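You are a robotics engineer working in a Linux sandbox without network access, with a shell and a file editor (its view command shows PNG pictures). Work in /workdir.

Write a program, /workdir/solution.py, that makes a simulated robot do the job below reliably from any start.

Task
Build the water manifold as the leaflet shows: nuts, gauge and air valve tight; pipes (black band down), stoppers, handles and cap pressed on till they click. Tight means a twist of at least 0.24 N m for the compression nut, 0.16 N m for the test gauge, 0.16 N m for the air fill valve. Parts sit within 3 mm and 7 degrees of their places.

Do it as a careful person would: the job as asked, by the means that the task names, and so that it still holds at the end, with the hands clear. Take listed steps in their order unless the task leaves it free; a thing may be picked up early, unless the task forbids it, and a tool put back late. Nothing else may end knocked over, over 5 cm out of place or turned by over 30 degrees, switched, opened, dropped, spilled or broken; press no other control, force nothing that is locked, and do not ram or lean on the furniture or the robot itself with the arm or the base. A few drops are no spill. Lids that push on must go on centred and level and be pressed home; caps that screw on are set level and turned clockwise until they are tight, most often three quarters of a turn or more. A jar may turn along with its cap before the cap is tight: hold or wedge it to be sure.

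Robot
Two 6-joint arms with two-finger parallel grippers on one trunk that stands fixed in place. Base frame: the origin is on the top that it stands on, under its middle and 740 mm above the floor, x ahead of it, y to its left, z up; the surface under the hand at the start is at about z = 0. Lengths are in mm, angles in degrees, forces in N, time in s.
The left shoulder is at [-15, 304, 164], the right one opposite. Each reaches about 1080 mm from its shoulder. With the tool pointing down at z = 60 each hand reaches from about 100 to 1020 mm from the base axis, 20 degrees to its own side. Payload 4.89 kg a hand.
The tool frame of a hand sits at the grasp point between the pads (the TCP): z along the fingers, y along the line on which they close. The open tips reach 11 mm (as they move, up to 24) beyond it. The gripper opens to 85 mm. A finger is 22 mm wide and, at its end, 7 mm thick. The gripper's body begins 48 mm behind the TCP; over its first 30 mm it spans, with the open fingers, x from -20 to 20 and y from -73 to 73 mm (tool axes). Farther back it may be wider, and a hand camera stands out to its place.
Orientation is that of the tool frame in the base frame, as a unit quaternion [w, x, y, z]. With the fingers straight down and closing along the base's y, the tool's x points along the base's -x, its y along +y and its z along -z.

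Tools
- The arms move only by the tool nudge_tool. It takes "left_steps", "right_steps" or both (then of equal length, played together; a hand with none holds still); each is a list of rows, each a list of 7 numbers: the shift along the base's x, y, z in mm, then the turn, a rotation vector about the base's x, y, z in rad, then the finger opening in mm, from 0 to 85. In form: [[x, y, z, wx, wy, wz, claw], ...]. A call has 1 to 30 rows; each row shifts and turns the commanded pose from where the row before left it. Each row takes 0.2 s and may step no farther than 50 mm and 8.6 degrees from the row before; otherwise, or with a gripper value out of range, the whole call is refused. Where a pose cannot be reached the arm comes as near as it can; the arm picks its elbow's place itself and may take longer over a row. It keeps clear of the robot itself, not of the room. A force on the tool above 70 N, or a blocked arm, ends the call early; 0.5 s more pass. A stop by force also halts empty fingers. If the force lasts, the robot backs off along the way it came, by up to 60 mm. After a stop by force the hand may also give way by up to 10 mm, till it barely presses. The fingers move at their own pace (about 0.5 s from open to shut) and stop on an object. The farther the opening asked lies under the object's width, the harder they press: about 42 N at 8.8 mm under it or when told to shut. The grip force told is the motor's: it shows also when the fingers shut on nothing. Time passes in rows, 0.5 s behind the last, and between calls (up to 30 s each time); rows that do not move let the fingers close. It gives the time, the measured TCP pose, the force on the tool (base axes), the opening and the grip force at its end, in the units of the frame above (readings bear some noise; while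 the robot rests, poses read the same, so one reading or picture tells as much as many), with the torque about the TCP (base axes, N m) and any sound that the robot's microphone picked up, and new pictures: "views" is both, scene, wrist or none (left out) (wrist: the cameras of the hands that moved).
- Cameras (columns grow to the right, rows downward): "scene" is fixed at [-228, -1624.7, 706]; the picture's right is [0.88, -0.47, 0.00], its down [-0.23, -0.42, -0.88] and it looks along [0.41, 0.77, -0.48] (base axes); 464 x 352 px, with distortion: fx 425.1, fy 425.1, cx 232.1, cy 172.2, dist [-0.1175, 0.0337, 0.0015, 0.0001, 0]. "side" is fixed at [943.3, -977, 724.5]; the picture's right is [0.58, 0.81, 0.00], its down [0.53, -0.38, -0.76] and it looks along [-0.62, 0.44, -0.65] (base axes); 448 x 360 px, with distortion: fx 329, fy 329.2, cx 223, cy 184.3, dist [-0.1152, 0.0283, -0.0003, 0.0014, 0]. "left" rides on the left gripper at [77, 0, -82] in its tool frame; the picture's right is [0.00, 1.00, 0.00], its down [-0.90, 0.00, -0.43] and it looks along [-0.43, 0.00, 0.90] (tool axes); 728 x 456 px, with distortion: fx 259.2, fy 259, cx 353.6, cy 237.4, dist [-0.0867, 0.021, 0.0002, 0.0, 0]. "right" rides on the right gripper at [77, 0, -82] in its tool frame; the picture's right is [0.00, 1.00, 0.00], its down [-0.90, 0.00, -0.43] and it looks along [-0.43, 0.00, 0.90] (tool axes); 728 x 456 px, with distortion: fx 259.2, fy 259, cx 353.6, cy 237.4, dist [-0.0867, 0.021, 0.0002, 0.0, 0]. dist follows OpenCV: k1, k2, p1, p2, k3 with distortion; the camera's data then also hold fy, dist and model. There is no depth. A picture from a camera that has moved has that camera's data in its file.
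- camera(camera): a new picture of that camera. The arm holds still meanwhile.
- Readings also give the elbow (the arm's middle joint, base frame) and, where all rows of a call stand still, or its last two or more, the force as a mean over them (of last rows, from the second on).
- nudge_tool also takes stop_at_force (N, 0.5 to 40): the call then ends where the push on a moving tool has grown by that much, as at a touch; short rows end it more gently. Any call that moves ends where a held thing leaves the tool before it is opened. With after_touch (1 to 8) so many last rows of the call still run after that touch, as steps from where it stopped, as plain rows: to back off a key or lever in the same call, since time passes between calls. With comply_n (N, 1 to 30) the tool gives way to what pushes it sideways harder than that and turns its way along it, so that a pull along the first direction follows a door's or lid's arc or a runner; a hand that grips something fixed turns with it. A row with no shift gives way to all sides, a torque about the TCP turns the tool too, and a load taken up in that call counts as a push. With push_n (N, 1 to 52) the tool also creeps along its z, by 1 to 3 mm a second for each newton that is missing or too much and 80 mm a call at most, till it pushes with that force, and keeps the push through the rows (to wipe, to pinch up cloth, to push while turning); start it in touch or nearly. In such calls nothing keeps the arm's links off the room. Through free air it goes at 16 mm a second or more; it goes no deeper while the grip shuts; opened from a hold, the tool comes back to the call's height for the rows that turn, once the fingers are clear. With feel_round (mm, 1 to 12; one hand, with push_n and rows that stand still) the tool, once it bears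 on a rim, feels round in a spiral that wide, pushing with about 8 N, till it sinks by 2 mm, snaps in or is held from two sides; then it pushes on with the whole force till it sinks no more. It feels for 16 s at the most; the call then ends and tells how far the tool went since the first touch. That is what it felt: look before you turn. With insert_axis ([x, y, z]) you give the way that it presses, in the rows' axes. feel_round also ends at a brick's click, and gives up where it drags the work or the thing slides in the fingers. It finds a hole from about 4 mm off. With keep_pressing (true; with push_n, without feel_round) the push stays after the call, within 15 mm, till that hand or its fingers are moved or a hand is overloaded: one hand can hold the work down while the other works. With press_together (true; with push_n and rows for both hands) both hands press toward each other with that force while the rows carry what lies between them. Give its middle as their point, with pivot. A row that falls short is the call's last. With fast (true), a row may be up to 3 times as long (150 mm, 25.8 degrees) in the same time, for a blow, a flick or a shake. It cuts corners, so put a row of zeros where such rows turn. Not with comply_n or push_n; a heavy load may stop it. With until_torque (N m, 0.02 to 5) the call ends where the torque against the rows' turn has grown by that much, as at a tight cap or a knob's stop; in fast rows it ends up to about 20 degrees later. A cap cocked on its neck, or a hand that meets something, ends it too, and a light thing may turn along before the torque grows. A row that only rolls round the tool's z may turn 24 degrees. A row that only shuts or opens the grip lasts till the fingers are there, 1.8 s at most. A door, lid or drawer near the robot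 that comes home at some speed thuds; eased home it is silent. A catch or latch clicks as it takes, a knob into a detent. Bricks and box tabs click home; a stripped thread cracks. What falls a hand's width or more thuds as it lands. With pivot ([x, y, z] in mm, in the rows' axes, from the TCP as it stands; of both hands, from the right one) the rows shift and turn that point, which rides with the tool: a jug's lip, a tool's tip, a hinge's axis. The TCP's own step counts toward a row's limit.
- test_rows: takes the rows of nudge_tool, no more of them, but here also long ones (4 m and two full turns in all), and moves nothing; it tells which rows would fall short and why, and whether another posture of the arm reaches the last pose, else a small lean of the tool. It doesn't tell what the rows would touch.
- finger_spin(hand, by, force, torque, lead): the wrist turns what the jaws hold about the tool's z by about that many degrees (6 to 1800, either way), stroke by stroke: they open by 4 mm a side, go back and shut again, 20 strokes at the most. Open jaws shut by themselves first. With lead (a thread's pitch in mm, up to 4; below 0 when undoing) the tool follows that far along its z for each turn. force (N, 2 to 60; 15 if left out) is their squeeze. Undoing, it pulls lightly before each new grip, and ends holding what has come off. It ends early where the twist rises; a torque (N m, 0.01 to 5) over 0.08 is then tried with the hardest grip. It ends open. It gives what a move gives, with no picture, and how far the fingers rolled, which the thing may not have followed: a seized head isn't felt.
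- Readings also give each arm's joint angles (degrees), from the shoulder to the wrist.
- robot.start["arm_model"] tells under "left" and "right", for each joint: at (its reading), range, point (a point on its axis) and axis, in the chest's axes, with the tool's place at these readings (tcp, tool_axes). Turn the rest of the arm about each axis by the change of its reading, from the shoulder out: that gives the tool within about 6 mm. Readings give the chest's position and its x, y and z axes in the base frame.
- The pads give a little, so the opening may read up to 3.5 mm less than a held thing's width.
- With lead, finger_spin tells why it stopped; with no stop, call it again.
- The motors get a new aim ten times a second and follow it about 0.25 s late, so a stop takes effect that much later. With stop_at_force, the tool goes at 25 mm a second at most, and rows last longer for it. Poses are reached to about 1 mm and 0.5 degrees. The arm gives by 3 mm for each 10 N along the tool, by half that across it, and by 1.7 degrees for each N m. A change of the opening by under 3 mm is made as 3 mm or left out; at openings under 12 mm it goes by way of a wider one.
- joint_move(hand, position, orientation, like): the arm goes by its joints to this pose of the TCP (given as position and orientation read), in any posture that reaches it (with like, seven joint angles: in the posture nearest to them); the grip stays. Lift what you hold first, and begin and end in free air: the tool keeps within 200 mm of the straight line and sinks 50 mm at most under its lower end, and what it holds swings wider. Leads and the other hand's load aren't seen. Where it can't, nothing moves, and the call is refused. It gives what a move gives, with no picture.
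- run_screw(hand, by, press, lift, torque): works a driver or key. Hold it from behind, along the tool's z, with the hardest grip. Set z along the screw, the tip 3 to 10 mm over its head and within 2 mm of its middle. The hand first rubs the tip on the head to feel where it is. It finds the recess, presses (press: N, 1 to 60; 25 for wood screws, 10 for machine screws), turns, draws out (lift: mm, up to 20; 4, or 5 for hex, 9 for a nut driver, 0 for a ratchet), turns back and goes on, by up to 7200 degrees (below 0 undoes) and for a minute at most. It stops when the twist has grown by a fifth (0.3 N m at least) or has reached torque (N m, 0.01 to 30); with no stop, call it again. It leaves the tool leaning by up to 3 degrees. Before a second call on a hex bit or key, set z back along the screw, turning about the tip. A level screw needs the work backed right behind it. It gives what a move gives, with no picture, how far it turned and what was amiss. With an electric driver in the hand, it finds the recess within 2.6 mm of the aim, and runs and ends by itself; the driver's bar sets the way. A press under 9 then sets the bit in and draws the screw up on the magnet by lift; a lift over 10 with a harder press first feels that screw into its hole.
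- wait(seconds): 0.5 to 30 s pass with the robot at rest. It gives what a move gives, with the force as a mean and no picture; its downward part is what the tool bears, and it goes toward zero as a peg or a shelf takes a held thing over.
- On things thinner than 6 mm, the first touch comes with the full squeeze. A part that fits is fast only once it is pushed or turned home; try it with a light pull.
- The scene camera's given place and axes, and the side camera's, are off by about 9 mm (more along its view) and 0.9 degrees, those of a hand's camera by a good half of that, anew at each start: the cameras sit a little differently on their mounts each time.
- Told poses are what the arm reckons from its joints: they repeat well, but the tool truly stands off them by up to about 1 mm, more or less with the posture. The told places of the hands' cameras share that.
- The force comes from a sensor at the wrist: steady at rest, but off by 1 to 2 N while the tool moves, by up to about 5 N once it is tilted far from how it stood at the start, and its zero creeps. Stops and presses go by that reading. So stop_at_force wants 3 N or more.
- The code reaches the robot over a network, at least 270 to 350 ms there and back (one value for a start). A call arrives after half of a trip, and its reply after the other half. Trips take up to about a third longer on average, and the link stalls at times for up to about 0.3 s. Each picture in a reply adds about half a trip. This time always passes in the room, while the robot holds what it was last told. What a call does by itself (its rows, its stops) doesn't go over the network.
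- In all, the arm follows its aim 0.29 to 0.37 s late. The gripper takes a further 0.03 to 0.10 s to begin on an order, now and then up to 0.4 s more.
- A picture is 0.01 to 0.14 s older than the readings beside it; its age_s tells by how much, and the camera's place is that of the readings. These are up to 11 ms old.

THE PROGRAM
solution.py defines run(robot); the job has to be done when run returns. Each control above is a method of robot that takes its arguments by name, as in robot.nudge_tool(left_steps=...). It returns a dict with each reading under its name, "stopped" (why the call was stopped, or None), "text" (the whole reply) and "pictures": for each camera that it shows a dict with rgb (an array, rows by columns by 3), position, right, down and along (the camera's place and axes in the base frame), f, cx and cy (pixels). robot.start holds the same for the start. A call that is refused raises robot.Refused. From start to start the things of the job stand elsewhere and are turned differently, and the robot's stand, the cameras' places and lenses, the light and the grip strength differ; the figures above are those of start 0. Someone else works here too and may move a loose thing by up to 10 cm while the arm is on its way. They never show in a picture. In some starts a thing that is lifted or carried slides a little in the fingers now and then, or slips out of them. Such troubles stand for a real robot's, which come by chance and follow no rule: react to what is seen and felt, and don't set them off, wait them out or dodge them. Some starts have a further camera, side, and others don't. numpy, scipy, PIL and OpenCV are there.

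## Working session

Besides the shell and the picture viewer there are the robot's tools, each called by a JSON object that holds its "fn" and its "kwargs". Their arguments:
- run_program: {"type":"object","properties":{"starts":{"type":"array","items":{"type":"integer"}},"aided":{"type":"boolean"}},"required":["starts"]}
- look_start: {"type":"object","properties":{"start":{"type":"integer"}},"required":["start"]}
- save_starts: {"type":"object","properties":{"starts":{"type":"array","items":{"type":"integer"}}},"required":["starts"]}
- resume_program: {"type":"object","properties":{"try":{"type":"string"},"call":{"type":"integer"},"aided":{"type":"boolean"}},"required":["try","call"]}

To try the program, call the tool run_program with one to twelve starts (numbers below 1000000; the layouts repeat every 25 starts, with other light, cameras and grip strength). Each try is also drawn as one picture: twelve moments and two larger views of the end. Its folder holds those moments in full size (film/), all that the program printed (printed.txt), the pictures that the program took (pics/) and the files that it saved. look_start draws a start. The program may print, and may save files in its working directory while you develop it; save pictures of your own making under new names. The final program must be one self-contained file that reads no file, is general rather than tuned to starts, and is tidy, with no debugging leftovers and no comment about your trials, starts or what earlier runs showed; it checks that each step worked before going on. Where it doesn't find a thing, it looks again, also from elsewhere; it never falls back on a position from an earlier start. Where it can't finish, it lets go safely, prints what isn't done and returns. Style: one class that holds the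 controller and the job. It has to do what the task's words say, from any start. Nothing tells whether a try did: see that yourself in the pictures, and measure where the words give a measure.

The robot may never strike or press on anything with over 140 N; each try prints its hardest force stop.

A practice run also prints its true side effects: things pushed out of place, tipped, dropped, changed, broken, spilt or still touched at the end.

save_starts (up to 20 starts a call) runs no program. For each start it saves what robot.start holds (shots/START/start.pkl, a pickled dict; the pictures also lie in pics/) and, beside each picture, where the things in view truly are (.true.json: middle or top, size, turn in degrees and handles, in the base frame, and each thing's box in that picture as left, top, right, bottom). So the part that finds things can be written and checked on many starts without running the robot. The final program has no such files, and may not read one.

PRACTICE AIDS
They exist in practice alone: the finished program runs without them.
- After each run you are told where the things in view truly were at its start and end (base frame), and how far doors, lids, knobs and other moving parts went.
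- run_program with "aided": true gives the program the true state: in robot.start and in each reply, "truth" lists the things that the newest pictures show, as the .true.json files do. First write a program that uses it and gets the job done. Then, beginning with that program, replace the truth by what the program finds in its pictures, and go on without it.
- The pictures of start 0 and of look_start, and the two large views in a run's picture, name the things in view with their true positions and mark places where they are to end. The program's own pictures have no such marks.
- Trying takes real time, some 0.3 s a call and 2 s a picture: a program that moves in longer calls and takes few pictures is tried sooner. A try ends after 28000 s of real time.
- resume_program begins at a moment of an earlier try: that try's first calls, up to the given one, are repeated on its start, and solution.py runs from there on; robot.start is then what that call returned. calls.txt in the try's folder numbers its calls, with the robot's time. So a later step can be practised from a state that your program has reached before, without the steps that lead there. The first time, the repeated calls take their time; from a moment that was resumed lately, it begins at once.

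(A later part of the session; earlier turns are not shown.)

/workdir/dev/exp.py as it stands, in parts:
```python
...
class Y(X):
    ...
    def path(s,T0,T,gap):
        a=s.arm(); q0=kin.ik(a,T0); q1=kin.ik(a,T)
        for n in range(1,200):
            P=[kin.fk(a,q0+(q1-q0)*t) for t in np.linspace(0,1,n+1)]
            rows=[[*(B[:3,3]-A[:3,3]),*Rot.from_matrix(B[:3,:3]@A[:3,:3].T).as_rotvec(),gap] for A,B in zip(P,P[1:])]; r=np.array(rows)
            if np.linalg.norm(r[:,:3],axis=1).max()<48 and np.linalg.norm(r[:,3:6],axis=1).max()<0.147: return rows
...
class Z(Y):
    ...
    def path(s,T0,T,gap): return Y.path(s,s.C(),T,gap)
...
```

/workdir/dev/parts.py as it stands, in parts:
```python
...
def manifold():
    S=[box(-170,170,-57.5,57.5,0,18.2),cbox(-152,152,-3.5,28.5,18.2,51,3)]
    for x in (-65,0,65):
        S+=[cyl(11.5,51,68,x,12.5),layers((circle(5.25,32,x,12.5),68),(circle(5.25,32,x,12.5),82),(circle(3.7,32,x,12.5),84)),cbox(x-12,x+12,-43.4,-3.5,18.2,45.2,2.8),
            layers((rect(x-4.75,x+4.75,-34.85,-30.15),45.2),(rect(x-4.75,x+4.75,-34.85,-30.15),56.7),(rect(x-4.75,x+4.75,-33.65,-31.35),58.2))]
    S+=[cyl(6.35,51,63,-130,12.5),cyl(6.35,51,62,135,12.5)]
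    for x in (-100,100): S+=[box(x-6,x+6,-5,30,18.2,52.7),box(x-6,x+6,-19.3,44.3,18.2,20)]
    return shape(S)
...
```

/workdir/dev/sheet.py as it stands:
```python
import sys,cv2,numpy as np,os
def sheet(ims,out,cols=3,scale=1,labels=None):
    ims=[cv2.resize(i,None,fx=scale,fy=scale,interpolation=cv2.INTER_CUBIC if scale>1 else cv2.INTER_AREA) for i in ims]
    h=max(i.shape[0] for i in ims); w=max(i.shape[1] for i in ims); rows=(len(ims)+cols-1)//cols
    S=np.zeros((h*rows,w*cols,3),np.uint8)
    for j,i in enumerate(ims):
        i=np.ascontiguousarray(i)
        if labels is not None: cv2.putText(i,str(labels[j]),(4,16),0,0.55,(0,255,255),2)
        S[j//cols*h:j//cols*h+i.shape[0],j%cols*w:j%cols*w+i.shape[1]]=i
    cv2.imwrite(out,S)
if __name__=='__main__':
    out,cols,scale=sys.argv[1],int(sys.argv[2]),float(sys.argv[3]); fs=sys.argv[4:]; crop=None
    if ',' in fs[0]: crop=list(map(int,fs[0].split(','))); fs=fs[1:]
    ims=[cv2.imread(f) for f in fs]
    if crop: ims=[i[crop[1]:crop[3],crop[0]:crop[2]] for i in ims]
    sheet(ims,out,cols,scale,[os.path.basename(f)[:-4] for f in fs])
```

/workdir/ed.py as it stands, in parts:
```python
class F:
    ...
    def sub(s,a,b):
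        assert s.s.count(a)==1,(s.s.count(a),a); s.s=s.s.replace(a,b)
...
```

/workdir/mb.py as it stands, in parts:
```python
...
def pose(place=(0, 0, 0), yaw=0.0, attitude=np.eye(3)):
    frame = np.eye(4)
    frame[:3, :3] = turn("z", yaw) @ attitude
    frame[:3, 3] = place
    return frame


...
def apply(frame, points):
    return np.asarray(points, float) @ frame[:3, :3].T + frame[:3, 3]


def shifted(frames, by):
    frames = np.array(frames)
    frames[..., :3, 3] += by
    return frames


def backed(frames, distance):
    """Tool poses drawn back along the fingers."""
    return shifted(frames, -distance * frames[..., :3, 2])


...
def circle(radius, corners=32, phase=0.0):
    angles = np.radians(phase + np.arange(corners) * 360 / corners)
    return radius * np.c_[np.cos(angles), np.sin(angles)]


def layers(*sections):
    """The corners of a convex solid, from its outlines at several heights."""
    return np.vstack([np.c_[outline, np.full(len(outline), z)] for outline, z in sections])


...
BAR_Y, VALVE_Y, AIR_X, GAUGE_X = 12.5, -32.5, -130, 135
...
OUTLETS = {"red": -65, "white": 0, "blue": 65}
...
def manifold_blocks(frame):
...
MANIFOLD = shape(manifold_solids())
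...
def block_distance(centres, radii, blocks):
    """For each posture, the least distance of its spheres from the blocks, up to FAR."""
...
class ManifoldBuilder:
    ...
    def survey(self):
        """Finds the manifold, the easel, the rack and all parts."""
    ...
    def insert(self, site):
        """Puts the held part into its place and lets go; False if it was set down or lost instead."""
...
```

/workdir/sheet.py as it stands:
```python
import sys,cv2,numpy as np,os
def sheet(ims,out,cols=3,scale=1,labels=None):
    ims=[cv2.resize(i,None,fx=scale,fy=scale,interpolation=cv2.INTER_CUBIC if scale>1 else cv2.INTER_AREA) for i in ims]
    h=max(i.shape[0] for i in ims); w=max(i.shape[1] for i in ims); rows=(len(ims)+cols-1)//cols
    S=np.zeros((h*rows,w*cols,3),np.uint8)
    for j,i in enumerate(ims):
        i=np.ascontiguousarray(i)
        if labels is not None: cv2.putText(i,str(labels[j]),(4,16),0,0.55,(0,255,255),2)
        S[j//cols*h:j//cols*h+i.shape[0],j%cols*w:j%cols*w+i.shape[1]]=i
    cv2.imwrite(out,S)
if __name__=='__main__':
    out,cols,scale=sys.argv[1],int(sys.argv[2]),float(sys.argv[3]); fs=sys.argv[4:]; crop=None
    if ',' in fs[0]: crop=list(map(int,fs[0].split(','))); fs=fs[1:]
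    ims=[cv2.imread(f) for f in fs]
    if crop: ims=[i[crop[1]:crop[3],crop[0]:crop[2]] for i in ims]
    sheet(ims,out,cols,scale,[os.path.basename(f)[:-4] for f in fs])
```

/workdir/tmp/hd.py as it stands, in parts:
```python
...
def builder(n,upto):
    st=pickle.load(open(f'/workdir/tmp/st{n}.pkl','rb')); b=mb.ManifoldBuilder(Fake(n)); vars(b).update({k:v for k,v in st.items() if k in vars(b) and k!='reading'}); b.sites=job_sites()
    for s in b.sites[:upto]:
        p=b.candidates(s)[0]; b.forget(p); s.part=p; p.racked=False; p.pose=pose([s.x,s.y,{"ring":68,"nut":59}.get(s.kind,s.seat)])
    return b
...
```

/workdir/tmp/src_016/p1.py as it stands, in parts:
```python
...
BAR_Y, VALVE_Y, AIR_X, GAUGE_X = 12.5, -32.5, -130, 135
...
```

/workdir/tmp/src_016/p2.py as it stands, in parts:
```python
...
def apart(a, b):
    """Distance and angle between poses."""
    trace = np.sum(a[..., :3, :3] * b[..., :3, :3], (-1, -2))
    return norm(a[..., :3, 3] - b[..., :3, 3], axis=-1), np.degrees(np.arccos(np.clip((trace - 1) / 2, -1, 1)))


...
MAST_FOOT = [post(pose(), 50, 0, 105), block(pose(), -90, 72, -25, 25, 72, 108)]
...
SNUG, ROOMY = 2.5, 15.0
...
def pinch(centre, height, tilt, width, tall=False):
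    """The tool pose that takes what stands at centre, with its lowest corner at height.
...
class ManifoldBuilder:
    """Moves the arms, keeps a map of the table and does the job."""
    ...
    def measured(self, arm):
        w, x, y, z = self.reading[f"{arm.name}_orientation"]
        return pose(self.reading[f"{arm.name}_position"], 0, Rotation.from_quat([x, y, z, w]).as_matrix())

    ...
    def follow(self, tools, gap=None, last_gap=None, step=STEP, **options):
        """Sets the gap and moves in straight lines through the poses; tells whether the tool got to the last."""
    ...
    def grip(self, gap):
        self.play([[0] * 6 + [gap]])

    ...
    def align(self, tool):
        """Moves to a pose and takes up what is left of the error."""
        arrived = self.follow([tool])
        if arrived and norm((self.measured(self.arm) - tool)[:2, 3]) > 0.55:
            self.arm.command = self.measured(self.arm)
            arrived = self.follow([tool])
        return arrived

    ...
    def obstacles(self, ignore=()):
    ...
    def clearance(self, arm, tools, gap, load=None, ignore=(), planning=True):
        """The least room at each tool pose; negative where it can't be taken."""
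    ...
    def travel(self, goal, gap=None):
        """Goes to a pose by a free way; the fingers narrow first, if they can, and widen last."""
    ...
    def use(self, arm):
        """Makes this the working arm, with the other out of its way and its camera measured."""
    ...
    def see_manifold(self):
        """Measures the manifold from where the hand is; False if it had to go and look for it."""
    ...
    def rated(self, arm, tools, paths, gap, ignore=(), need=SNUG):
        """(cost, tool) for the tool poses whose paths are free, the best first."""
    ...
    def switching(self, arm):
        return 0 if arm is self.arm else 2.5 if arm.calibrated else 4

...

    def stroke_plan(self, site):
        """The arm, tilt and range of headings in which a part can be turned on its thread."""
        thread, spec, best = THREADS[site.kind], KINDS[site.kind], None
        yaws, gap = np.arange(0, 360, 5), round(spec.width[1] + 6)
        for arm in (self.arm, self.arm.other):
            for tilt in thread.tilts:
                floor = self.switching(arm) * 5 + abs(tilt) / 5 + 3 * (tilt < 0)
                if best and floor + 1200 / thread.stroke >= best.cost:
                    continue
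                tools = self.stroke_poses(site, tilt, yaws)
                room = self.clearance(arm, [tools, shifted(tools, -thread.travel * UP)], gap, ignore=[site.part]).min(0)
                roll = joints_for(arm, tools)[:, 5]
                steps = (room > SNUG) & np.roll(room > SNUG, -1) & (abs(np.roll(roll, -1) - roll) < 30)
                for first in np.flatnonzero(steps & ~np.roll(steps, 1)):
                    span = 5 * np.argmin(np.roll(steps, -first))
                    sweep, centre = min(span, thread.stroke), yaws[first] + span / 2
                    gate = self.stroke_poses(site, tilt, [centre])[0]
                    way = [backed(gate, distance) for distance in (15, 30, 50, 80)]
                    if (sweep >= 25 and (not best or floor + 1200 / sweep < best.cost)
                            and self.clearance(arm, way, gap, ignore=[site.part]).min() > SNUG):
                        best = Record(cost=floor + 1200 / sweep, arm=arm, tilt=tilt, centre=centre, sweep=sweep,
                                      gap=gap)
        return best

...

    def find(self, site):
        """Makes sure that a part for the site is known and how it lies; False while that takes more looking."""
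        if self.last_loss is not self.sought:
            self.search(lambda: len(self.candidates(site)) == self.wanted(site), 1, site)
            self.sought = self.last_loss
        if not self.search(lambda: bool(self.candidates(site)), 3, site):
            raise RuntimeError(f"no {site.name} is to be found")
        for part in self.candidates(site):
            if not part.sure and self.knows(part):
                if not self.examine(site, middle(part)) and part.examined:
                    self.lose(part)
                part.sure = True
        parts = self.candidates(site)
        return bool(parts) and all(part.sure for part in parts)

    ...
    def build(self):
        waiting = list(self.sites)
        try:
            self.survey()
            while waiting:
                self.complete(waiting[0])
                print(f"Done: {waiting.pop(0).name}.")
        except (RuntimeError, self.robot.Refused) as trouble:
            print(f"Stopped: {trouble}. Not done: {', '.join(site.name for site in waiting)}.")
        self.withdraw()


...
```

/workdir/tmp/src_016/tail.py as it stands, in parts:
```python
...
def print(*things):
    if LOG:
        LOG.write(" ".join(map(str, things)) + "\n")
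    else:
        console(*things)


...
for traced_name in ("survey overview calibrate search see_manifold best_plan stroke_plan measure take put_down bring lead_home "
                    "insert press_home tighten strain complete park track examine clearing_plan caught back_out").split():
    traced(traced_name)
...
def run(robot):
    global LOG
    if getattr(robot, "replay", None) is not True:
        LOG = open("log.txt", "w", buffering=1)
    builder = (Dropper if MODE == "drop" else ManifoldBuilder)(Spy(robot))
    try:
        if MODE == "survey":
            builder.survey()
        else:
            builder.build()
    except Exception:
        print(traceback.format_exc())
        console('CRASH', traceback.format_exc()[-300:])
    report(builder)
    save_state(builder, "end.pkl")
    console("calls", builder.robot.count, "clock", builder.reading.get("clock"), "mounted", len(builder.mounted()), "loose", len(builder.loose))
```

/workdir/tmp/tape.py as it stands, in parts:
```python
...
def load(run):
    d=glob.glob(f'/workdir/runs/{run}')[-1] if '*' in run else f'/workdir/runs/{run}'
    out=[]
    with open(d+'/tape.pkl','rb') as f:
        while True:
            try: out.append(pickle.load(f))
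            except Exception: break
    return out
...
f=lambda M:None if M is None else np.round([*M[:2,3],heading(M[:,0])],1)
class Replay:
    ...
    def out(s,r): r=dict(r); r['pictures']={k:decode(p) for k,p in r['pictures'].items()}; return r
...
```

View /workdir/runs/016_start330/film.png

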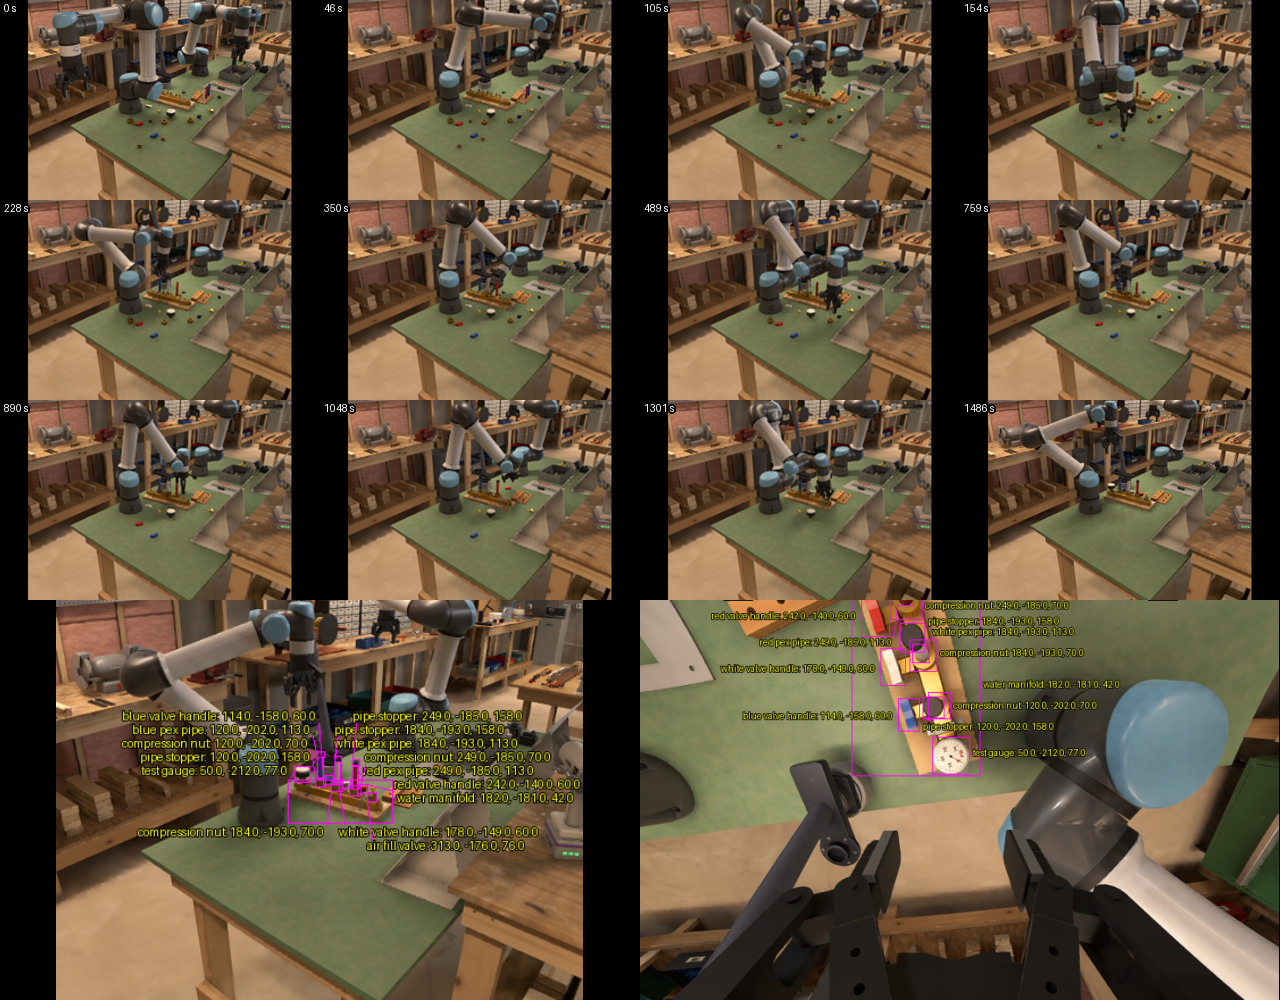

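```bash
cd /workdir/tmp; cat tape.py; cat > sh1.py <<'E'
from tape import *
import glob,re
sys.path.insert(0,'/workdir')
import mb
from mb import *
rows=[]
for d in sorted(glob.glob('/workdir/runs/01[3-6]_*')):
    try:
        s=pickle.load(open(d+'/survey.pkl','rb')); e=pickle.load(open(d+'/end.pkl','rb'))
    except Exception as x: print(d,x); continue
    st=int(d.split('start')[1]); out=[]
    for S in (s,e):
        P=apply(S['manifold'],[[x,BAR_Y,0] for x in (-130,-65,65,135)])
        out.append(np.array([norm((P-a.base)[:,:2],axis=1) for a in S['arms']]))
    T=load(d.split('/')[-1]); n=sum('upper arm leant' in r.get('text','') for _,_,r in T)
    rows.append((st%25,d[-12:],out[0][0].round(0),out[1][0].round(0),out[0][1].min().round(0),n,(e['manifold']-s['manifold'])[:2,3].round(1),s['arms'][0].base.round(0)))
for r in sorted(rows,key=lambda r:r[0]): print(*r)
E
OMP_NUM_THREADS=1 python3 sh1.py
```

```text
import sys,pickle,time,glob; sys.path[:0]=['/workdir']
import numpy as np,cv2
from mb import *
from sheet import sheet
def load(run):
    d=glob.glob(f'/workdir/runs/{run}')[-1] if '*' in run else f'/workdir/runs/{run}'
    out=[]
    with open(d+'/tape.pkl','rb') as f:
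        while True:
            try: out.append(pickle.load(f))
            except Exception: break
    return out
def decode(p): return {**p,'rgb':cv2.imdecode(p['rgb'],-1)}
def toolpose(r,h): o=r[h+'_orientation']; return pose(r[h+'_position'],0,Rotation.from_quat([*o[1:],o[0]]).as_matrix())
def shots(tape):
    """(call, hand, picture, reading)"""
    r=tape[0][2]; out=[]
    for k,(name,a,reply) in enumerate(tape):
        if name=='nudge_tool': r=reply
        if name=='camera': out.append((k,a['camera'],reply['pictures'][a['camera']],r))
    return out
ARMS=[arm_geometry(pickle.load(open('/workdir/shots/0/start.pkl','rb')),n) for n in ('right','left')]
def view_of(shot,mount=None):
    k,h,p,r=shot; p=decode(p)
    links=[l for a in ARMS for l in posture(a,np.nan_to_num(joints_for(a,toolpose(r,a.name)[None])))[1][:4]]
    v=make_view(p,np.eye(4) if mount is None else mount,toolpose(r,h),min(85,r[h+'_finger_gap']),links,18 if mount is None else 5); v.bgr=p['rgb'][...,::-1].copy(); v.call=k
    return v
def overlay(im,view,model,frame,col,step=1.5,zoom=1,corner=(0,0)):
    P,_=visible_edges(model,apply(inv(frame),view.eye[:3,3]),step)
    for p in (project(view,apply(frame,P))-corner+0.5)*zoom-0.5: cv2.circle(im,(int(round(p[0])),int(round(p[1]))),0,col,-1)
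def text(im,s,u,col=(255,255,255),sc=0.4): cv2.putText(im,s,(int(u[0]),int(u[1])),0,sc,col,1,cv2.LINE_AA)
def state(run,name='end.pkl'): return Record(**pickle.load(open(f'/workdir/runs/{run}/{name}','rb')))
f=lambda M:None if M is None else np.round([*M[:2,3],heading(M[:,0])],1)
class Replay:
    replay=True
    class Refused(Exception): pass
    def __init__(s,run): s.tape=load(run); s.k=0; s.start=s.out(s.tape[0][2])
    def out(s,r): r=dict(r); r['pictures']={k:decode(p) for k,p in r['pictures'].items()}; return r
    def next(s,name,a):
        s.k+=1
        if s.k>=len(s.tape): raise SystemExit('tape ends')
        n,b,r=s.tape[s.k]
        if n!=name: raise SystemExit(f'diverged at {s.k}')
        return s.out(r)
    def nudge_tool(s,**a): return s.next('nudge_tool',a)
    def camera(s,**a): return s.next('camera',a)
import json,os
def pic_views(run,mount=None):
    d=f'/workdir/runs/{run}/pics/'; out=[]
    cam=None
    for fn in sorted(glob.glob(d+'*_right.json')):
        p=json.load(open(fn)); p['rgb']=cv2.imread(fn[:-4]+'png')[...,::-1].copy()
        a,_,b=np.linalg.svd(np.array([p[k] for k in('right','down','along')]).T); told=pose(p['position'],0,a@b)
        if cam is None:
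            s=np.sin(np.radians(25.46)); c=np.cos(np.radians(25.46))
            cam=pose([77,0,-82],0,np.array([[0,1,0],[-c,0,-s],[-s,0,c]]).T); continue
        v=make_view(p,np.eye(4) if mount is None else mount,told@inv(cam),85,18 if mount is None else 5); v.bgr=p['rgb'][...,::-1].copy(); v.call=int(os.path.basename(fn)[:3]); out.append(v)
    return out
0 014_start250 [234. 253. 329. 382.] [232. 252. 328. 382.] 910.0 0 [-1.   0.2] [  60. -420.  164.]
0 015_start300 [233. 252. 328. 381.] [232. 251. 326. 379.] 910.0 0 [0.2 2.9] [  60. -420.  164.]
1 016_start326 [606. 546. 432. 375.] [607. 547. 433. 376.] 362.0 0 [0.6 0.9] [  60. -420.  164.]
2 014_start252 [481. 420. 300. 241.] [477. 415. 296. 236.] 487.0 0 [-1.9 -4.2] [  60. -420.  164.]
2 015_start302 [481. 420. 300. 240.] [483. 421. 301. 241.] 488.0 0 [0.7 1.3] [  60. -420.  164.]
3 013_start228 [434. 374. 263. 212.] [434. 375. 263. 213.] 479.0 3 [0.2 0.8] [  60. -420.  164.]
3 014_start253 [433. 373. 262. 212.] [432. 373. 262. 212.] 479.0 0 [-1.8  0.2] [  60. -420.  164.]
3 015_start303 [432. 373. 262. 211.] [433. 374. 263. 212.] 479.0 0 [ 3.3 -1. ] [  60. -420.  164.]
4 013_start229 [280. 265. 282. 314.] [281. 266. 284. 315.] 831.0 0 [1.9 0.5] [  60. -420.  164.]
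4 015_start304 [281. 266. 282. 313.] [276. 260. 277. 310.] 830.0 0 [-4.8  0.8] [  60. -420.  164.]
4 016_start329 [282. 266. 282. 313.] [284. 268. 283. 314.] 830.0 0 [2.5 2.8] [  60. -420.  164.]
5 013_start230 [348. 298. 220. 202.] [351. 301. 225. 207.] 631.0 7 [0.6 3.9] [  60. -420.  164.]
5 016_start330 [347. 297. 219. 201.] [352. 302. 226. 209.] 631.0 18 [2.6 5.6] [  60. -420.  164.]
6 013_start231 [593. 534. 423. 368.] [593. 534. 423. 368.] 377.0 0 [0.1 0.1] [  60. -420.  164.]
6 014_start256 [593. 534. 423. 368.] [591. 532. 420. 365.] 377.0 0 [-1.8 -1.7] [  60. -420.  164.]
6 016_start331 [592. 534. 423. 368.] [593. 534. 423. 369.] 377.0 0 [-0.6  1. ] [  60. -420.  164.]
7 013_start232 [340. 290. 216. 202.] [342. 292. 217. 201.] 638.0 8 [-0.9  1.7] [  60. -420.  164.]
7 015_start307 [340. 290. 216. 201.] [351. 302. 227. 210.] 639.0 6 [9.5 7.4] [  60. -420.  164.]
7 016_start332 [339. 289. 217. 203.] [347. 298. 226. 211.] 637.0 5 [7.  6.7] [  60. -420.  164.]
8 013_start233 [356. 307. 232. 215.] [437. 383. 288. 250.] 625.0 0 [-27.2  85.3] [  60. -420.  164.]
8 014_start258 [356. 306. 231. 214.] [354. 304. 227. 209.] 626.0 13 [-0.3 -3.4] [  60. -420.  164.]
8 015_start308 [356. 307. 232. 214.] [353. 304. 231. 215.] 625.0 0 [-2.  -0.5] [  60. -420.  164.]
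9 016_start334 [268. 305. 400. 458.] [269. 305. 400. 458.] 400.0 0 [-1.1  0.6] [  60. -420.  164.]
10 013_start235 [524. 466. 358. 307.] [524. 466. 358. 307.] 446.0 0 [-0.3  0.3] [  60. -420.  164.]
10 016_start335 [523. 465. 357. 306.] [524. 466. 358. 307.] 447.0 0 [0.5 0.4] [  60. -420.  164.]
11 013_start236 [519. 460. 347. 293.] [519. 460. 347. 293.] 449.0 0 [ 0.6 -0.2] [  60. -420.  164.]
11 016_start336 [519. 460. 347. 293.] [515. 455. 342. 286.] 448.0 0 [-8.2 -0.8] [  60. -420.  164.]
12 014_start262 [448. 389. 280. 231.] [446. 387. 277. 226.] 466.0 0 [-3.3 -1.1] [  60. -420.  164.]
12 016_start337 [448. 389. 281. 232.] [440. 381. 274. 226.] 466.0 0 [-2.6 -7.6] [  60. -420.  164.]
13 013_start238 [544. 485. 374. 320.] [542. 483. 373. 319.] 365.0 0 [-1.5 -1.3] [  60. -420.  164.]
13 014_start263 [544. 485. 374. 320.] [542. 484. 373. 319.] 364.0 0 [-0.7 -1.6] [  60. -420.  164.]
13 015_start313 [544. 486. 375. 321.] [548. 489. 379. 325.] 364.0 0 [1.3 3.5] [  60. -420.  164.]
14 013_start239 [540. 486. 390. 347.] [539. 485. 389. 346.] 457.0 0 [-0.7 -0.7] [  60. -420.  164.]
14 016_start339 [541. 487. 390. 346.] [543. 489. 391. 348.] 456.0 0 [-0.4  2.9] [  60. -420.  164.]
15 013_start240 [242. 240. 286. 329.] [243. 241. 285. 329.] 598.0 0 [-0.6  0.4] [  60. -420.  164.]
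15 014_start265 [241. 240. 285. 329.] [237. 236. 283. 327.] 599.0 0 [-1.2 -2.8] [  60. -420.  164.]
15 015_start315 [243. 241. 285. 329.] [245. 242. 286. 329.] 598.0 0 [-2.1  2.4] [  60. -420.  164.]
16 016_start341 [558. 509. 423. 387.] [556. 507. 421. 385.] 327.0 0 [-2.  -1.2] [  60. -420.  164.]
17 013_start242 [515. 457. 351. 302.] [516. 460. 354. 306.] 445.0 0 [-0.4  3.1] [  60. -420.  164.]
17 014_start267 [515. 458. 351. 302.] [515. 458. 352. 302.] 444.0 0 [ 0.9 -0.3] [  60. -420.  164.]
17 015_start317 [514. 457. 351. 302.] [518. 460. 353. 303.] 443.0 0 [-0.9  3.9] [  60. -420.  164.]
20 014_start270 [514. 457. 351. 302.] [512. 455. 350. 301.] 445.0 0 [-3.7  0.7] [  60. -420.  164.]
21 014_start271 [407. 420. 474. 514.] [407. 420. 474. 514.] 443.0 0 [-0.1  0.3] [  60. -420.  164.]
21 015_start321 [408. 421. 473. 513.] [408. 421. 473. 512.] 441.0 0 [-3.6  1.2] [  60. -420.  164.]
21 016_start346 [408. 421. 473. 513.] [409. 420. 471. 510.] 441.0 0 [-3.6 -0.3] [  60. -420.  164.]
23 015_start323 [515. 457. 351. 302.] [516. 458. 352. 303.] 444.0 0 [-0.1  1.4] [  60. -420.  164.]
24 014_start274 [624. 564. 450. 392.] [624. 564. 450. 392.] 350.0 0 [0. 0.] [  60. -420.  164.]
24 015_start324 [624. 564. 450. 392.] [624. 564. 450. 393.] 351.0 0 [ 1.3 -0.7] [  60. -420.  164.]
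```

```bash
cd /workdir; cat mk.sh; cat > tmp/ed1.py <<'E'
import sys; sys.path.insert(0,'/workdir')
from ed import F
with F('p2.py') as f:
    f.sub('''    def stroke_plan(self, site):
''','''    def crowding(self, frame):
        """How far the outlets of a manifold at this pose lie within the sweep of a shoulder."""
        outlets = apply(frame, [[x, BAR_Y, 0] for x in OUTLETS.values()])
        return max(0, *(SHOULDER_SWEEP - norm((outlet - arm.base)[:2]) for outlet in outlets for arm in self.arms))

    def clearing_shift(self):
        """A short shift over the free mat that takes the manifold out of the shoulders' sweep, or None."""
        shifts = layers(*[(circle(length), 0) for length in range(0, 40, 5)])
        rim = apply(self.manifold, MANIFOLD.skins[0])
        others = self.obstacles()[len(manifold_blocks(self.manifold)):] + MAST_FOOT
        room = block_distance(rim + shifts[:, None], np.zeros(len(rim)), others)
        crowding = np.array([self.crowding(shifted(self.manifold, shift)) for shift in shifts])
        costs = norm(shifts, axis=1) + 4 * crowding + 2 * np.maximum(0, 18 - room) + 100 * (room < 4)
        return shifts[costs.argmin()] if crowding[costs.argmin()] < crowding[0] - 4 else None

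    def stroke_plan(self, site):
''')
    f.sub('''    def find(self, site):
''','''    def make_room(self):
        """Slides the manifold by its bar away from a shoulder that would brush the pipes as it turns."""
        holds = np.array([pose([x, BAR_Y, 0], yaw) @ pinch((0, 0), 33, tilt, BAR_WIDTH, True)
                          for x in (-32.5, 32.5) for yaw in (0, 180) for tilt in (0, 20, -20)])
        gap = BAR_WIDTH + 16

        def behind(tools):
            return [backed(tools, distance) for distance in (15, 30, 50, 80)]

        for _ in range(3):
            shift, planned = self.clearing_shift(), self.manifold
            options = [(cost + self.switching(arm), arm, tool) for arm in self.arms if shift is not None
                       for cost, tool in self.rated(arm, planned @ holds, behind, gap)[:1]]
            if not options:
                return
            _, arm, tool = min(options, key=lambda option: option[0])
            self.use(arm)
            if not (self.travel(backed(tool, 80), gap) and self.see_manifold()) or apart(planned, self.manifold)[0] > 6:
                continue
            tool, held = self.manifold @ inv(planned) @ tool, False
            if self.align(backed(tool, 60)) and self.follow([tool], step=5, stop_at_force=8):
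                self.grip(0)
                held = self.holds((BAR_WIDTH, BAR_WIDTH))
            if held:
                self.follow([shifted(tool, shift)], step=3, stop_at_force=25)
                self.manifold = shifted(self.manifold, (self.measured(arm) - tool)[:3, 3] * [1, 1, 0])
            self.follow([backed(arm.command, 80)], gap)
            self.see_manifold()
            if held:
                return

    def find(self, site):
''')
    f.sub('''            self.survey()
            while waiting:''','''            self.survey()
            self.make_room()
            while waiting:''')
E
python3 tmp/ed1.py; grep -n "SNUG, ROOMY\|^BAR_Y" src/*.py
```

```text
#!/bin/bash
# usage: mk.sh MODE
cd /workdir; cat src/p1.py src/p2.py > mb.py; (cat mb.py; sed "s/@MODE@/$1/" src/tail.py) > solution.py; python3 -c "import solution" && echo built $1
src/p1.py:127:BAR_Y, VALVE_Y, AIR_X, GAUGE_X = 12.5, -32.5, -130, 135
src/p2.py:31:SNUG, ROOMY = 2.5, 15.0
```

```bash
cd /workdir; cat > tmp/ed2.py <<'E'
import sys; sys.path.insert(0,'/workdir')
from ed import F
with F('p1.py') as f:
    f.sub('BAR_Y, VALVE_Y, AIR_X, GAUGE_X = 12.5, -32.5, -130, 135','BAR_Y, BAR_WIDTH, VALVE_Y, AIR_X, GAUGE_X = 12.5, 32, -32.5, -130, 135')
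with F('p2.py') as f:
    f.sub('SNUG, ROOMY = 2.5, 15.0\n','SNUG, ROOMY = 2.5, 15.0\nSHOULDER_SWEEP = 242.0\n')
with F('tail.py') as f:
    f.sub('''            builder.survey()
        else:''','''            builder.survey()
            builder.make_room()
        else:''')
    f.sub('clearing_plan caught back_out','clearing_plan caught back_out make_room clearing_shift')
E
python3 tmp/ed2.py; ./mk.sh survey; cd tmp; cat > sh2.py <<'E'
from tape import *
for d in sorted(glob.glob('/workdir/runs/01[3-6]_*')):
    s=pickle.load(open(d+'/survey.pkl','rb'))
    b=ManifoldBuilder.__new__(ManifoldBuilder); vars(b).update(s)
    for a in b.arms: a.shunned=[]
    b.cramped=0
    sh=b.clearing_shift()
    if b.crowding(b.manifold)>0:
        print(d[-12:],int(d[-3:])%25,'crowd',round(b.crowding(b.manifold),1),sh if sh is None else (sh.round(1),round(b.crowding(shifted(b.manifold,sh)),1)))
        if sh is not None:
            rim=apply(b.manifold,MANIFOLD.skins[0]); others=b.obstacles()[len(manifold_blocks(b.manifold)):]+MAST_FOOT
            print('   room',block_distance(rim+np.array([sh*0,sh])[:,None],np.zeros(len(rim)),others).round(1))
            holds=np.array([pose([x,BAR_Y,0],yaw)@pinch((0,0),33,tilt,32,True) for x in(-32.5,32.5) for yaw in(0,180) for tilt in(0,20,-20)])
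            for a in b.arms:
                r=b.rated(a,b.manifold@holds,lambda t:[backed(t,d) for d in(15,30,50,80)],48)
                print('   ',a.name,[round(c,1) for c,_ in r], b.clearance(a,b.manifold@holds,48).round(0))
    else: assert sh is None
E
OMP_NUM_THREADS=1 python3 sh2.py
```

```text
built survey
013_start230 5 crowd 21.8 (array([17.7, 17.7,  0. ]), 0)
   room [30.  17.1]
    right [np.float64(1.9), np.float64(2.0), np.float64(2.0), np.float64(3.0), np.float64(3.2), np.float64(3.2)] [  7. -99.   7.   7.   7. -99. -99. -99.   7. -99.   7. -99.]
    left [np.float64(3.3), np.float64(3.3), np.float64(3.4), np.float64(3.4), np.float64(3.4), np.float64(3.4), np.float64(3.5), np.float64(3.5), np.float64(3.6), np.float64(3.6), np.float64(3.6), np.float64(3.6)] [7. 7. 7. 7. 7. 7. 7. 7. 7. 7. 7. 7.]
013_start232 7 crowd 25.7 (array([ 9.6, 23.1,  0. ]), np.float64(0.7))
   room [30.  22.4]
    right [np.float64(2.0), np.float64(2.2), np.float64(2.2), np.float64(2.5), np.float64(2.7), np.float64(2.8)] [  7. -99.   7.   7.   7. -99. -99. -99.   7. -99.   7. -99.]
    left [np.float64(3.3), np.float64(3.3), np.float64(3.4), np.float64(3.4), np.float64(3.5), np.float64(3.5), np.float64(3.5), np.float64(3.5), np.float64(3.6), np.float64(3.6), np.float64(3.6), np.float64(3.6)] [7. 7. 7. 7. 7. 7. 7. 7. 7. 7. 7. 7.]
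013_start233 8 crowd 9.8 (array([3.8, 9.2, 0. ]), 0)
   room [30. 30.]
    right [np.float64(1.9), np.float64(1.9), np.float64(2.0), np.float64(2.0), np.float64(2.9), np.float64(2.9), np.float64(3.2), np.float64(3.2)] [  7. -99.   7.   7.   7. -99.   8. -99.   7.   8.   7. -99.]
    left [np.float64(3.3), np.float64(3.3), np.float64(3.4), np.float64(3.4), np.float64(3.4), np.float64(3.4), np.float64(3.5), np.float64(3.5), np.float64(3.6), np.float64(3.6), np.float64(3.6), np.float64(3.6)] [7. 7. 7. 7. 7. 7. 8. 7. 7. 8. 7. 7.]
013_start240 15 crowd 1.6 None
014_start258 8 crowd 10.7 (array([3.8, 9.2, 0. ]), np.float64(0.7))
   room [30. 30.]
    right [np.float64(2.0), np.float64(2.1), np.float64(2.2), np.float64(2.2), np.float64(2.5), np.float64(2.5), np.float64(2.7), np.float64(2.8)] [  7. -99.   7.   7.   7. -99.   7. -99.   7.   7.   7. -99.]
    left [np.float64(3.3), np.float64(3.3), np.float64(3.4), np.float64(3.4), np.float64(3.4), np.float64(3.4), np.float64(3.5), np.float64(3.5), np.float64(3.6), np.float64(3.6), np.float64(3.6), np.float64(3.6)] [7. 7. 7. 7. 7. 7. 7. 7. 7. 7. 7. 7.]
014_start265 15 crowd 2.4 None
015_start307 7 crowd 25.8 (array([ 9.6, 23.1,  0. ]), np.float64(0.9))
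   room [30. 23.]
    right [np.float64(2.0), np.float64(2.2), np.float64(2.2), np.float64(2.5), np.float64(2.7), np.float64(2.8)] [  7. -99.   7.   7.   7. -99. -99. -99.   7. -99.   7. -99.]
    left [np.float64(3.3), np.float64(3.3), np.float64(3.4), np.float64(3.4), np.float64(3.5), np.float64(3.5), np.float64(3.5), np.float64(3.5), np.float64(3.6), np.float64(3.6), np.float64(3.6), np.float64(3.6)] [7. 7. 7. 7. 7. 7. 7. 7. 7. 7. 7. 7.]
015_start308 8 crowd 10.5 (array([3.8, 9.2, 0. ]), np.float64(0.5))
   room [30. 30.]
    right [np.float64(2.0), np.float64(2.1), np.float64(2.2), np.float64(2.2), np.float64(2.5), np.float64(2.5), np.float64(2.7), np.float64(2.8)] [  7. -99.   7.   7.   7. -99.   7. -99.   7.   7.   7. -99.]
    left [np.float64(3.3), np.float64(3.3), np.float64(3.4), np.float64(3.4), np.float64(3.4), np.float64(3.4), np.float64(3.5), np.float64(3.5), np.float64(3.6), np.float64(3.6), np.float64(3.6), np.float64(3.6)] [7. 7. 7. 7. 7. 7. 7. 7. 7. 7. 7. 7.]
015_start315 15 crowd 1.3 None
016_start330 5 crowd 22.7 (array([17.7, 17.7,  0. ]), np.float64(0.7))
   room [30. 17.]
    right [np.float64(2.0), np.float64(2.2), np.float64(2.2), np.float64(2.5), np.float64(2.8), np.float64(2.8)] [  7. -99.   7.   7.   7. -99. -99. -99.   7. -99.   7. -99.]
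    left [np.float64(3.3), np.float64(3.3), np.float64(3.4), np.float64(3.4), np.float64(3.5), np.float64(3.5), np.float64(3.5), np.float64(3.5), np.float64(3.6), np.float64(3.6), np.float64(3.6), np.float64(3.6)] [7. 7. 7. 7. 7. 7. 7. 7. 7. 7. 7. 7.]
016_start332 7 crowd 25.4 (array([ 9.6, 23.1,  0. ]), np.float64(0.5))
   room [30.  24.1]
    right [np.float64(2.0), np.float64(2.2), np.float64(2.2), np.float64(2.5), np.float64(2.7), np.float64(2.8)] [  7. -99.   7.   7.   7. -99. -99. -99.   7. -99.   7. -99.]
    left [np.float64(3.3), np.float64(3.3), np.float64(3.4), np.float64(3.4), np.float64(3.5), np.float64(3.5), np.float64(3.5), np.float64(3.5), np.float64(3.6), np.float64(3.6), np.float64(3.6), np.float64(3.6)] [7. 7. 7. 7. 7. 7. 7. 7. 7. 7. 7. 7.]
```

{"fn": "run_program", "kwargs": {"starts": [330,332,308,230]}}

```text
start 330: the program ran to its end; ended at 70 s after 29 calls; force stops 0; side effects: none; picture: runs/017_start330/film.png
truly, at the start (base frame, mm): water manifold middle [181.0, -186.0, 42.0], turned -171.0 degrees; compression ring middle [375.0, -666.0, 5.0], turned -130.0 degrees; compression ring middle [425.0, -547.0, 5.0], turned 95.0 degrees; compression ring middle [261.0, -456.0, 5.0], turned 35.0 degrees; red pex pipe middle [355.0, 8.0, 53.0], turned -80.0 degrees; compression nut middle [436.0, -310.0, 11.0], turned -40.0 degrees; pipe stopper middle [185.0, -11.0, 11.0], turned 38.0 degrees; red valve handle middle [235.0, -522.0, 7.0], turned -118.0 degrees; white pex pipe middle [364.0, -41.0, 53.0], turned -80.0 degrees; compression nut middle [178.0, -536.0, 11.0], turned 125.0 degrees; pipe stopper middle [452.0, -234.0, 11.0], turned 84.0 degrees; white valve handle middle [134.0, -331.0, 7.0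], turned 14.0 degrees; blue pex pipe middle [347.0, 57.0, 53.0], turned -80.0 degrees; compression nut middle [332.0, -419.0, 11.0], turned 59.0 degrees; pipe stopper middle [414.0, 87.0, 11.0], turned 134.0 degrees; blue valve handle middle [372.0, -551.0, 7.0], turned -100.0 degrees
truly, at the end (base frame, mm): water manifold middle [182.0, -184.0, 42.0], turned -172.0 degrees; compression ring middle [375.0, -666.0, 5.0], turned -130.0 degrees; compression ring middle [425.0, -547.0, 5.0], turned 95.0 degrees; compression ring middle [261.0, -456.0, 5.0], turned 35.0 degrees; red pex pipe middle [355.0, 8.0, 53.0], turned -80.0 degrees; compression nut middle [436.0, -310.0, 11.0], turned -40.0 degrees; pipe stopper middle [185.0, -11.0, 11.0], turned 38.0 degrees; red valve handle middle [235.0, -522.0, 7.0], turned -118.0 degrees; white pex pipe middle [364.0, -41.0, 53.0], turned -80.0 degrees; compression nut middle [178.0, -536.0, 11.0], turned 125.0 degrees; pipe stopper middle [452.0, -234.0, 11.0], turned 84.0 degrees; white valve handle middle [134.0, -331.0, 7.0], turned 14.0 degrees; blue pex pipe middle [347.0, 57.0, 53.0], turned -80.0 degrees; compression nut middle [332.0, -419.0, 11.0], turned 59.0 degrees; pipe stopper middle [414.0, 87.0, 11.0], turned 134.0 degrees; blue valve handle middle [372.0, -551.0, 7.0], turned -100.0 degrees
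calls 29 clock 69.7 mounted 0 loose 18

start 332: the program ran to its end; ended at 68 s after 29 calls; force stops 0; side effects: none; picture: runs/017_start332/film.png
truly, at the start (base frame, mm): water manifold middle [192.0, -198.0, 42.0], turned -177.0 degrees; compression ring middle [267.0, -481.0, 5.0], turned 88.0 degrees; compression ring middle [184.0, -372.0, 5.0], turned 106.0 degrees; compression ring middle [218.0, -543.0, 5.0], turned -173.0 degrees; red pex pipe middle [399.0, 119.0, 53.0], turned -74.0 degrees; compression nut middle [241.0, -600.0, 11.0], turned -164.0 degrees; pipe stopper middle [208.0, 40.0, 11.0], turned -162.0 degrees; red valve handle middle [387.0, -477.0, 7.0], turned -150.0 degrees; white pex pipe middle [413.0, 71.0, 53.0], turned -74.0 degrees; compression nut middle [337.0, -396.0, 11.0], turned -47.0 degrees; pipe stopper middle [273.0, 54.0, 11.0], turned -155.0 degrees; white valve handle middle [246.0, -432.0, 7.0], turned -172.0 degrees; blue pex pipe middle [385.0, 167.0, 53.0], turned -74.0 degrees; compression nut middle [443.0, -303.0, 11.0], turned -46.0 degrees; pipe stopper middle [156.0, 146.0, 11.0], turned -11.0 degrees; blue valve handle middle [454.0, -166.0, 7.0], turned 34.0 degrees
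truly, at the end (base frame, mm): water manifold middle [195.0, -189.0, 42.0], turned -177.0 degrees; compression ring middle [267.0, -481.0, 5.0], turned 88.0 degrees; compression ring middle [184.0, -372.0, 5.0], turned 106.0 degrees; compression ring middle [218.0, -543.0, 5.0], turned -173.0 degrees; red pex pipe middle [399.0, 119.0, 53.0], turned -74.0 degrees; compression nut middle [241.0, -600.0, 11.0], turned -164.0 degrees; pipe stopper middle [208.0, 40.0, 11.0], turned -162.0 degrees; red valve handle middle [387.0, -477.0, 7.0], turned -150.0 degrees; white pex pipe middle [413.0, 71.0, 53.0], turned -74.0 degrees; compression nut middle [337.0, -396.0, 11.0], turned -47.0 degrees; pipe stopper middle [273.0, 54.0, 11.0], turned -155.0 degrees; white valve handle middle [246.0, -432.0, 7.0], turned -172.0 degrees; blue pex pipe middle [385.0, 167.0, 53.0], turned -74.0 degrees; compression nut middle [443.0, -303.0, 11.0], turned -46.0 degrees; pipe stopper middle [156.0, 146.0, 11.0], turned -11.0 degrees; blue valve handle middle [454.0, -166.0, 7.0], turned 34.0 degrees
calls 29 clock 67.1 mounted 0 loose 18

start 308: the program ran to its end; ended at 70 s after 29 calls; force stops 0; side effects: none; picture: runs/017_start308/film.png
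truly, at the start (base frame, mm): water manifold middle [198.0, -184.0, 42.0], turned -176.0 degrees; compression ring middle [248.0, -511.0, 5.0], turned 111.0 degrees; compression ring middle [403.0, -390.0, 5.0], turned 34.0 degrees; compression ring middle [273.0, -586.0, 5.0], turned -11.0 degrees; red pex pipe middle [358.0, 40.0, 53.0], turned -76.0 degrees; compression nut middle [386.0, -311.0, 11.0], turned 70.0 degrees; pipe stopper middle [469.0, -114.0, 11.0], turned 26.0 degrees; red valve handle middle [169.0, -290.0, 7.0], turned -160.0 degrees; white pex pipe middle [370.0, -9.0, 53.0], turned -76.0 degrees; compression nut middle [424.0, -560.0, 11.0], turned -99.0 degrees; pipe stopper middle [272.0, 169.0, 11.0], turned -151.0 degrees; white valve handle middle [194.0, -377.0, 7.0], turned 176.0 degrees; blue pex pipe middle [346.0, 88.0, 53.0], turned -76.0 degrees; compression nut middle [161.0, -502.0, 11.0], turned 5.0 degrees; pipe stopper middle [450.0, 125.0, 11.0], turned 63.0 degrees; blue valve handle middle [313.0, -566.0, 7.0], turned 87.0 degrees
truly, at the end (base frame, mm): water manifold middle [199.0, -179.0, 42.0], turned -175.0 degrees; compression ring middle [248.0, -511.0, 5.0], turned 111.0 degrees; compression ring middle [403.0, -390.0, 5.0], turned 34.0 degrees; compression ring middle [273.0, -586.0, 5.0], turned -11.0 degrees; red pex pipe middle [358.0, 40.0, 53.0], turned -76.0 degrees; compression nut middle [386.0, -311.0, 11.0], turned 70.0 degrees; pipe stopper middle [469.0, -114.0, 11.0], turned 26.0 degrees; red valve handle middle [169.0, -290.0, 7.0], turned -160.0 degrees; white pex pipe middle [370.0, -9.0, 53.0], turned -76.0 degrees; compression nut middle [424.0, -560.0, 11.0], turned -99.0 degrees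; pipe stopper middle [272.0, 169.0, 11.0], turned -151.0 degrees; white valve handle middle [194.0, -377.0, 7.0], turned 176.0 degrees; blue pex pipe middle [346.0, 88.0, 53.0], turned -76.0 degrees; compression nut middle [161.0, -502.0, 11.0], turned 5.0 degrees; pipe stopper middle [450.0, 125.0, 11.0], turned 63.0 degrees; blue valve handle middle [313.0, -566.0, 7.0], turned 87.0 degrees
calls 29 clock 69.3 mounted 0 loose 18

start 230: the program ran to its end; ended at 70 s after 29 calls; force stops 0; side effects: none; picture: runs/017_start230/film.png
truly, at the start (base frame, mm): water manifold middle [181.0, -186.0, 42.0], turned -171.0 degrees; compression ring middle [375.0, -666.0, 5.0], turned -130.0 degrees; compression ring middle [425.0, -547.0, 5.0], turned 95.0 degrees; compression ring middle [261.0, -456.0, 5.0], turned 35.0 degrees; red pex pipe middle [355.0, 8.0, 53.0], turned -80.0 degrees; compression nut middle [436.0, -310.0, 11.0], turned -40.0 degrees; pipe stopper middle [185.0, -11.0, 11.0], turned 38.0 degrees; red valve handle middle [235.0, -522.0, 7.0], turned -118.0 degrees; white pex pipe middle [364.0, -41.0, 53.0], turned -80.0 degrees; compression nut middle [178.0, -536.0, 11.0], turned 125.0 degrees; pipe stopper middle [452.0, -234.0, 11.0], turned 84.0 degrees; white valve handle middle [134.0, -331.0, 7.0], turned 14.0 degrees; blue pex pipe middle [347.0, 57.0, 53.0], turned -80.0 degrees; compression nut middle [332.0, -419.0, 11.0], turned 59.0 degrees; pipe stopper middle [414.0, 87.0, 11.0], turned 134.0 degrees; blue valve handle middle [372.0, -551.0, 7.0], turned -100.0 degrees
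truly, at the end (base frame, mm): water manifold middle [183.0, -183.0, 42.0], turned -172.0 degrees; compression ring middle [375.0, -666.0, 5.0], turned -130.0 degrees; compression ring middle [425.0, -547.0, 5.0], turned 95.0 degrees; compression ring middle [261.0, -456.0, 5.0], turned 35.0 degrees; red pex pipe middle [355.0, 8.0, 53.0], turned -80.0 degrees; compression nut middle [436.0, -310.0, 11.0], turned -40.0 degrees; pipe stopper middle [185.0, -11.0, 11.0], turned 38.0 degrees; red valve handle middle [235.0, -522.0, 7.0], turned -118.0 degrees; white pex pipe middle [364.0, -41.0, 53.0], turned -80.0 degrees; compression nut middle [178.0, -536.0, 11.0], turned 125.0 degrees; pipe stopper middle [452.0, -234.0, 11.0], turned 84.0 degrees; white valve handle middle [134.0, -331.0, 7.0], turned 14.0 degrees; blue pex pipe middle [347.0, 57.0, 53.0], turned -80.0 degrees; compression nut middle [332.0, -419.0, 11.0], turned 59.0 degrees; pipe stopper middle [414.0, 87.0, 11.0], turned 134.0 degrees; blue valve handle middle [372.0, -551.0, 7.0], turned -100.0 degrees
calls 29 clock 69.0 mounted 0 loose 18
```

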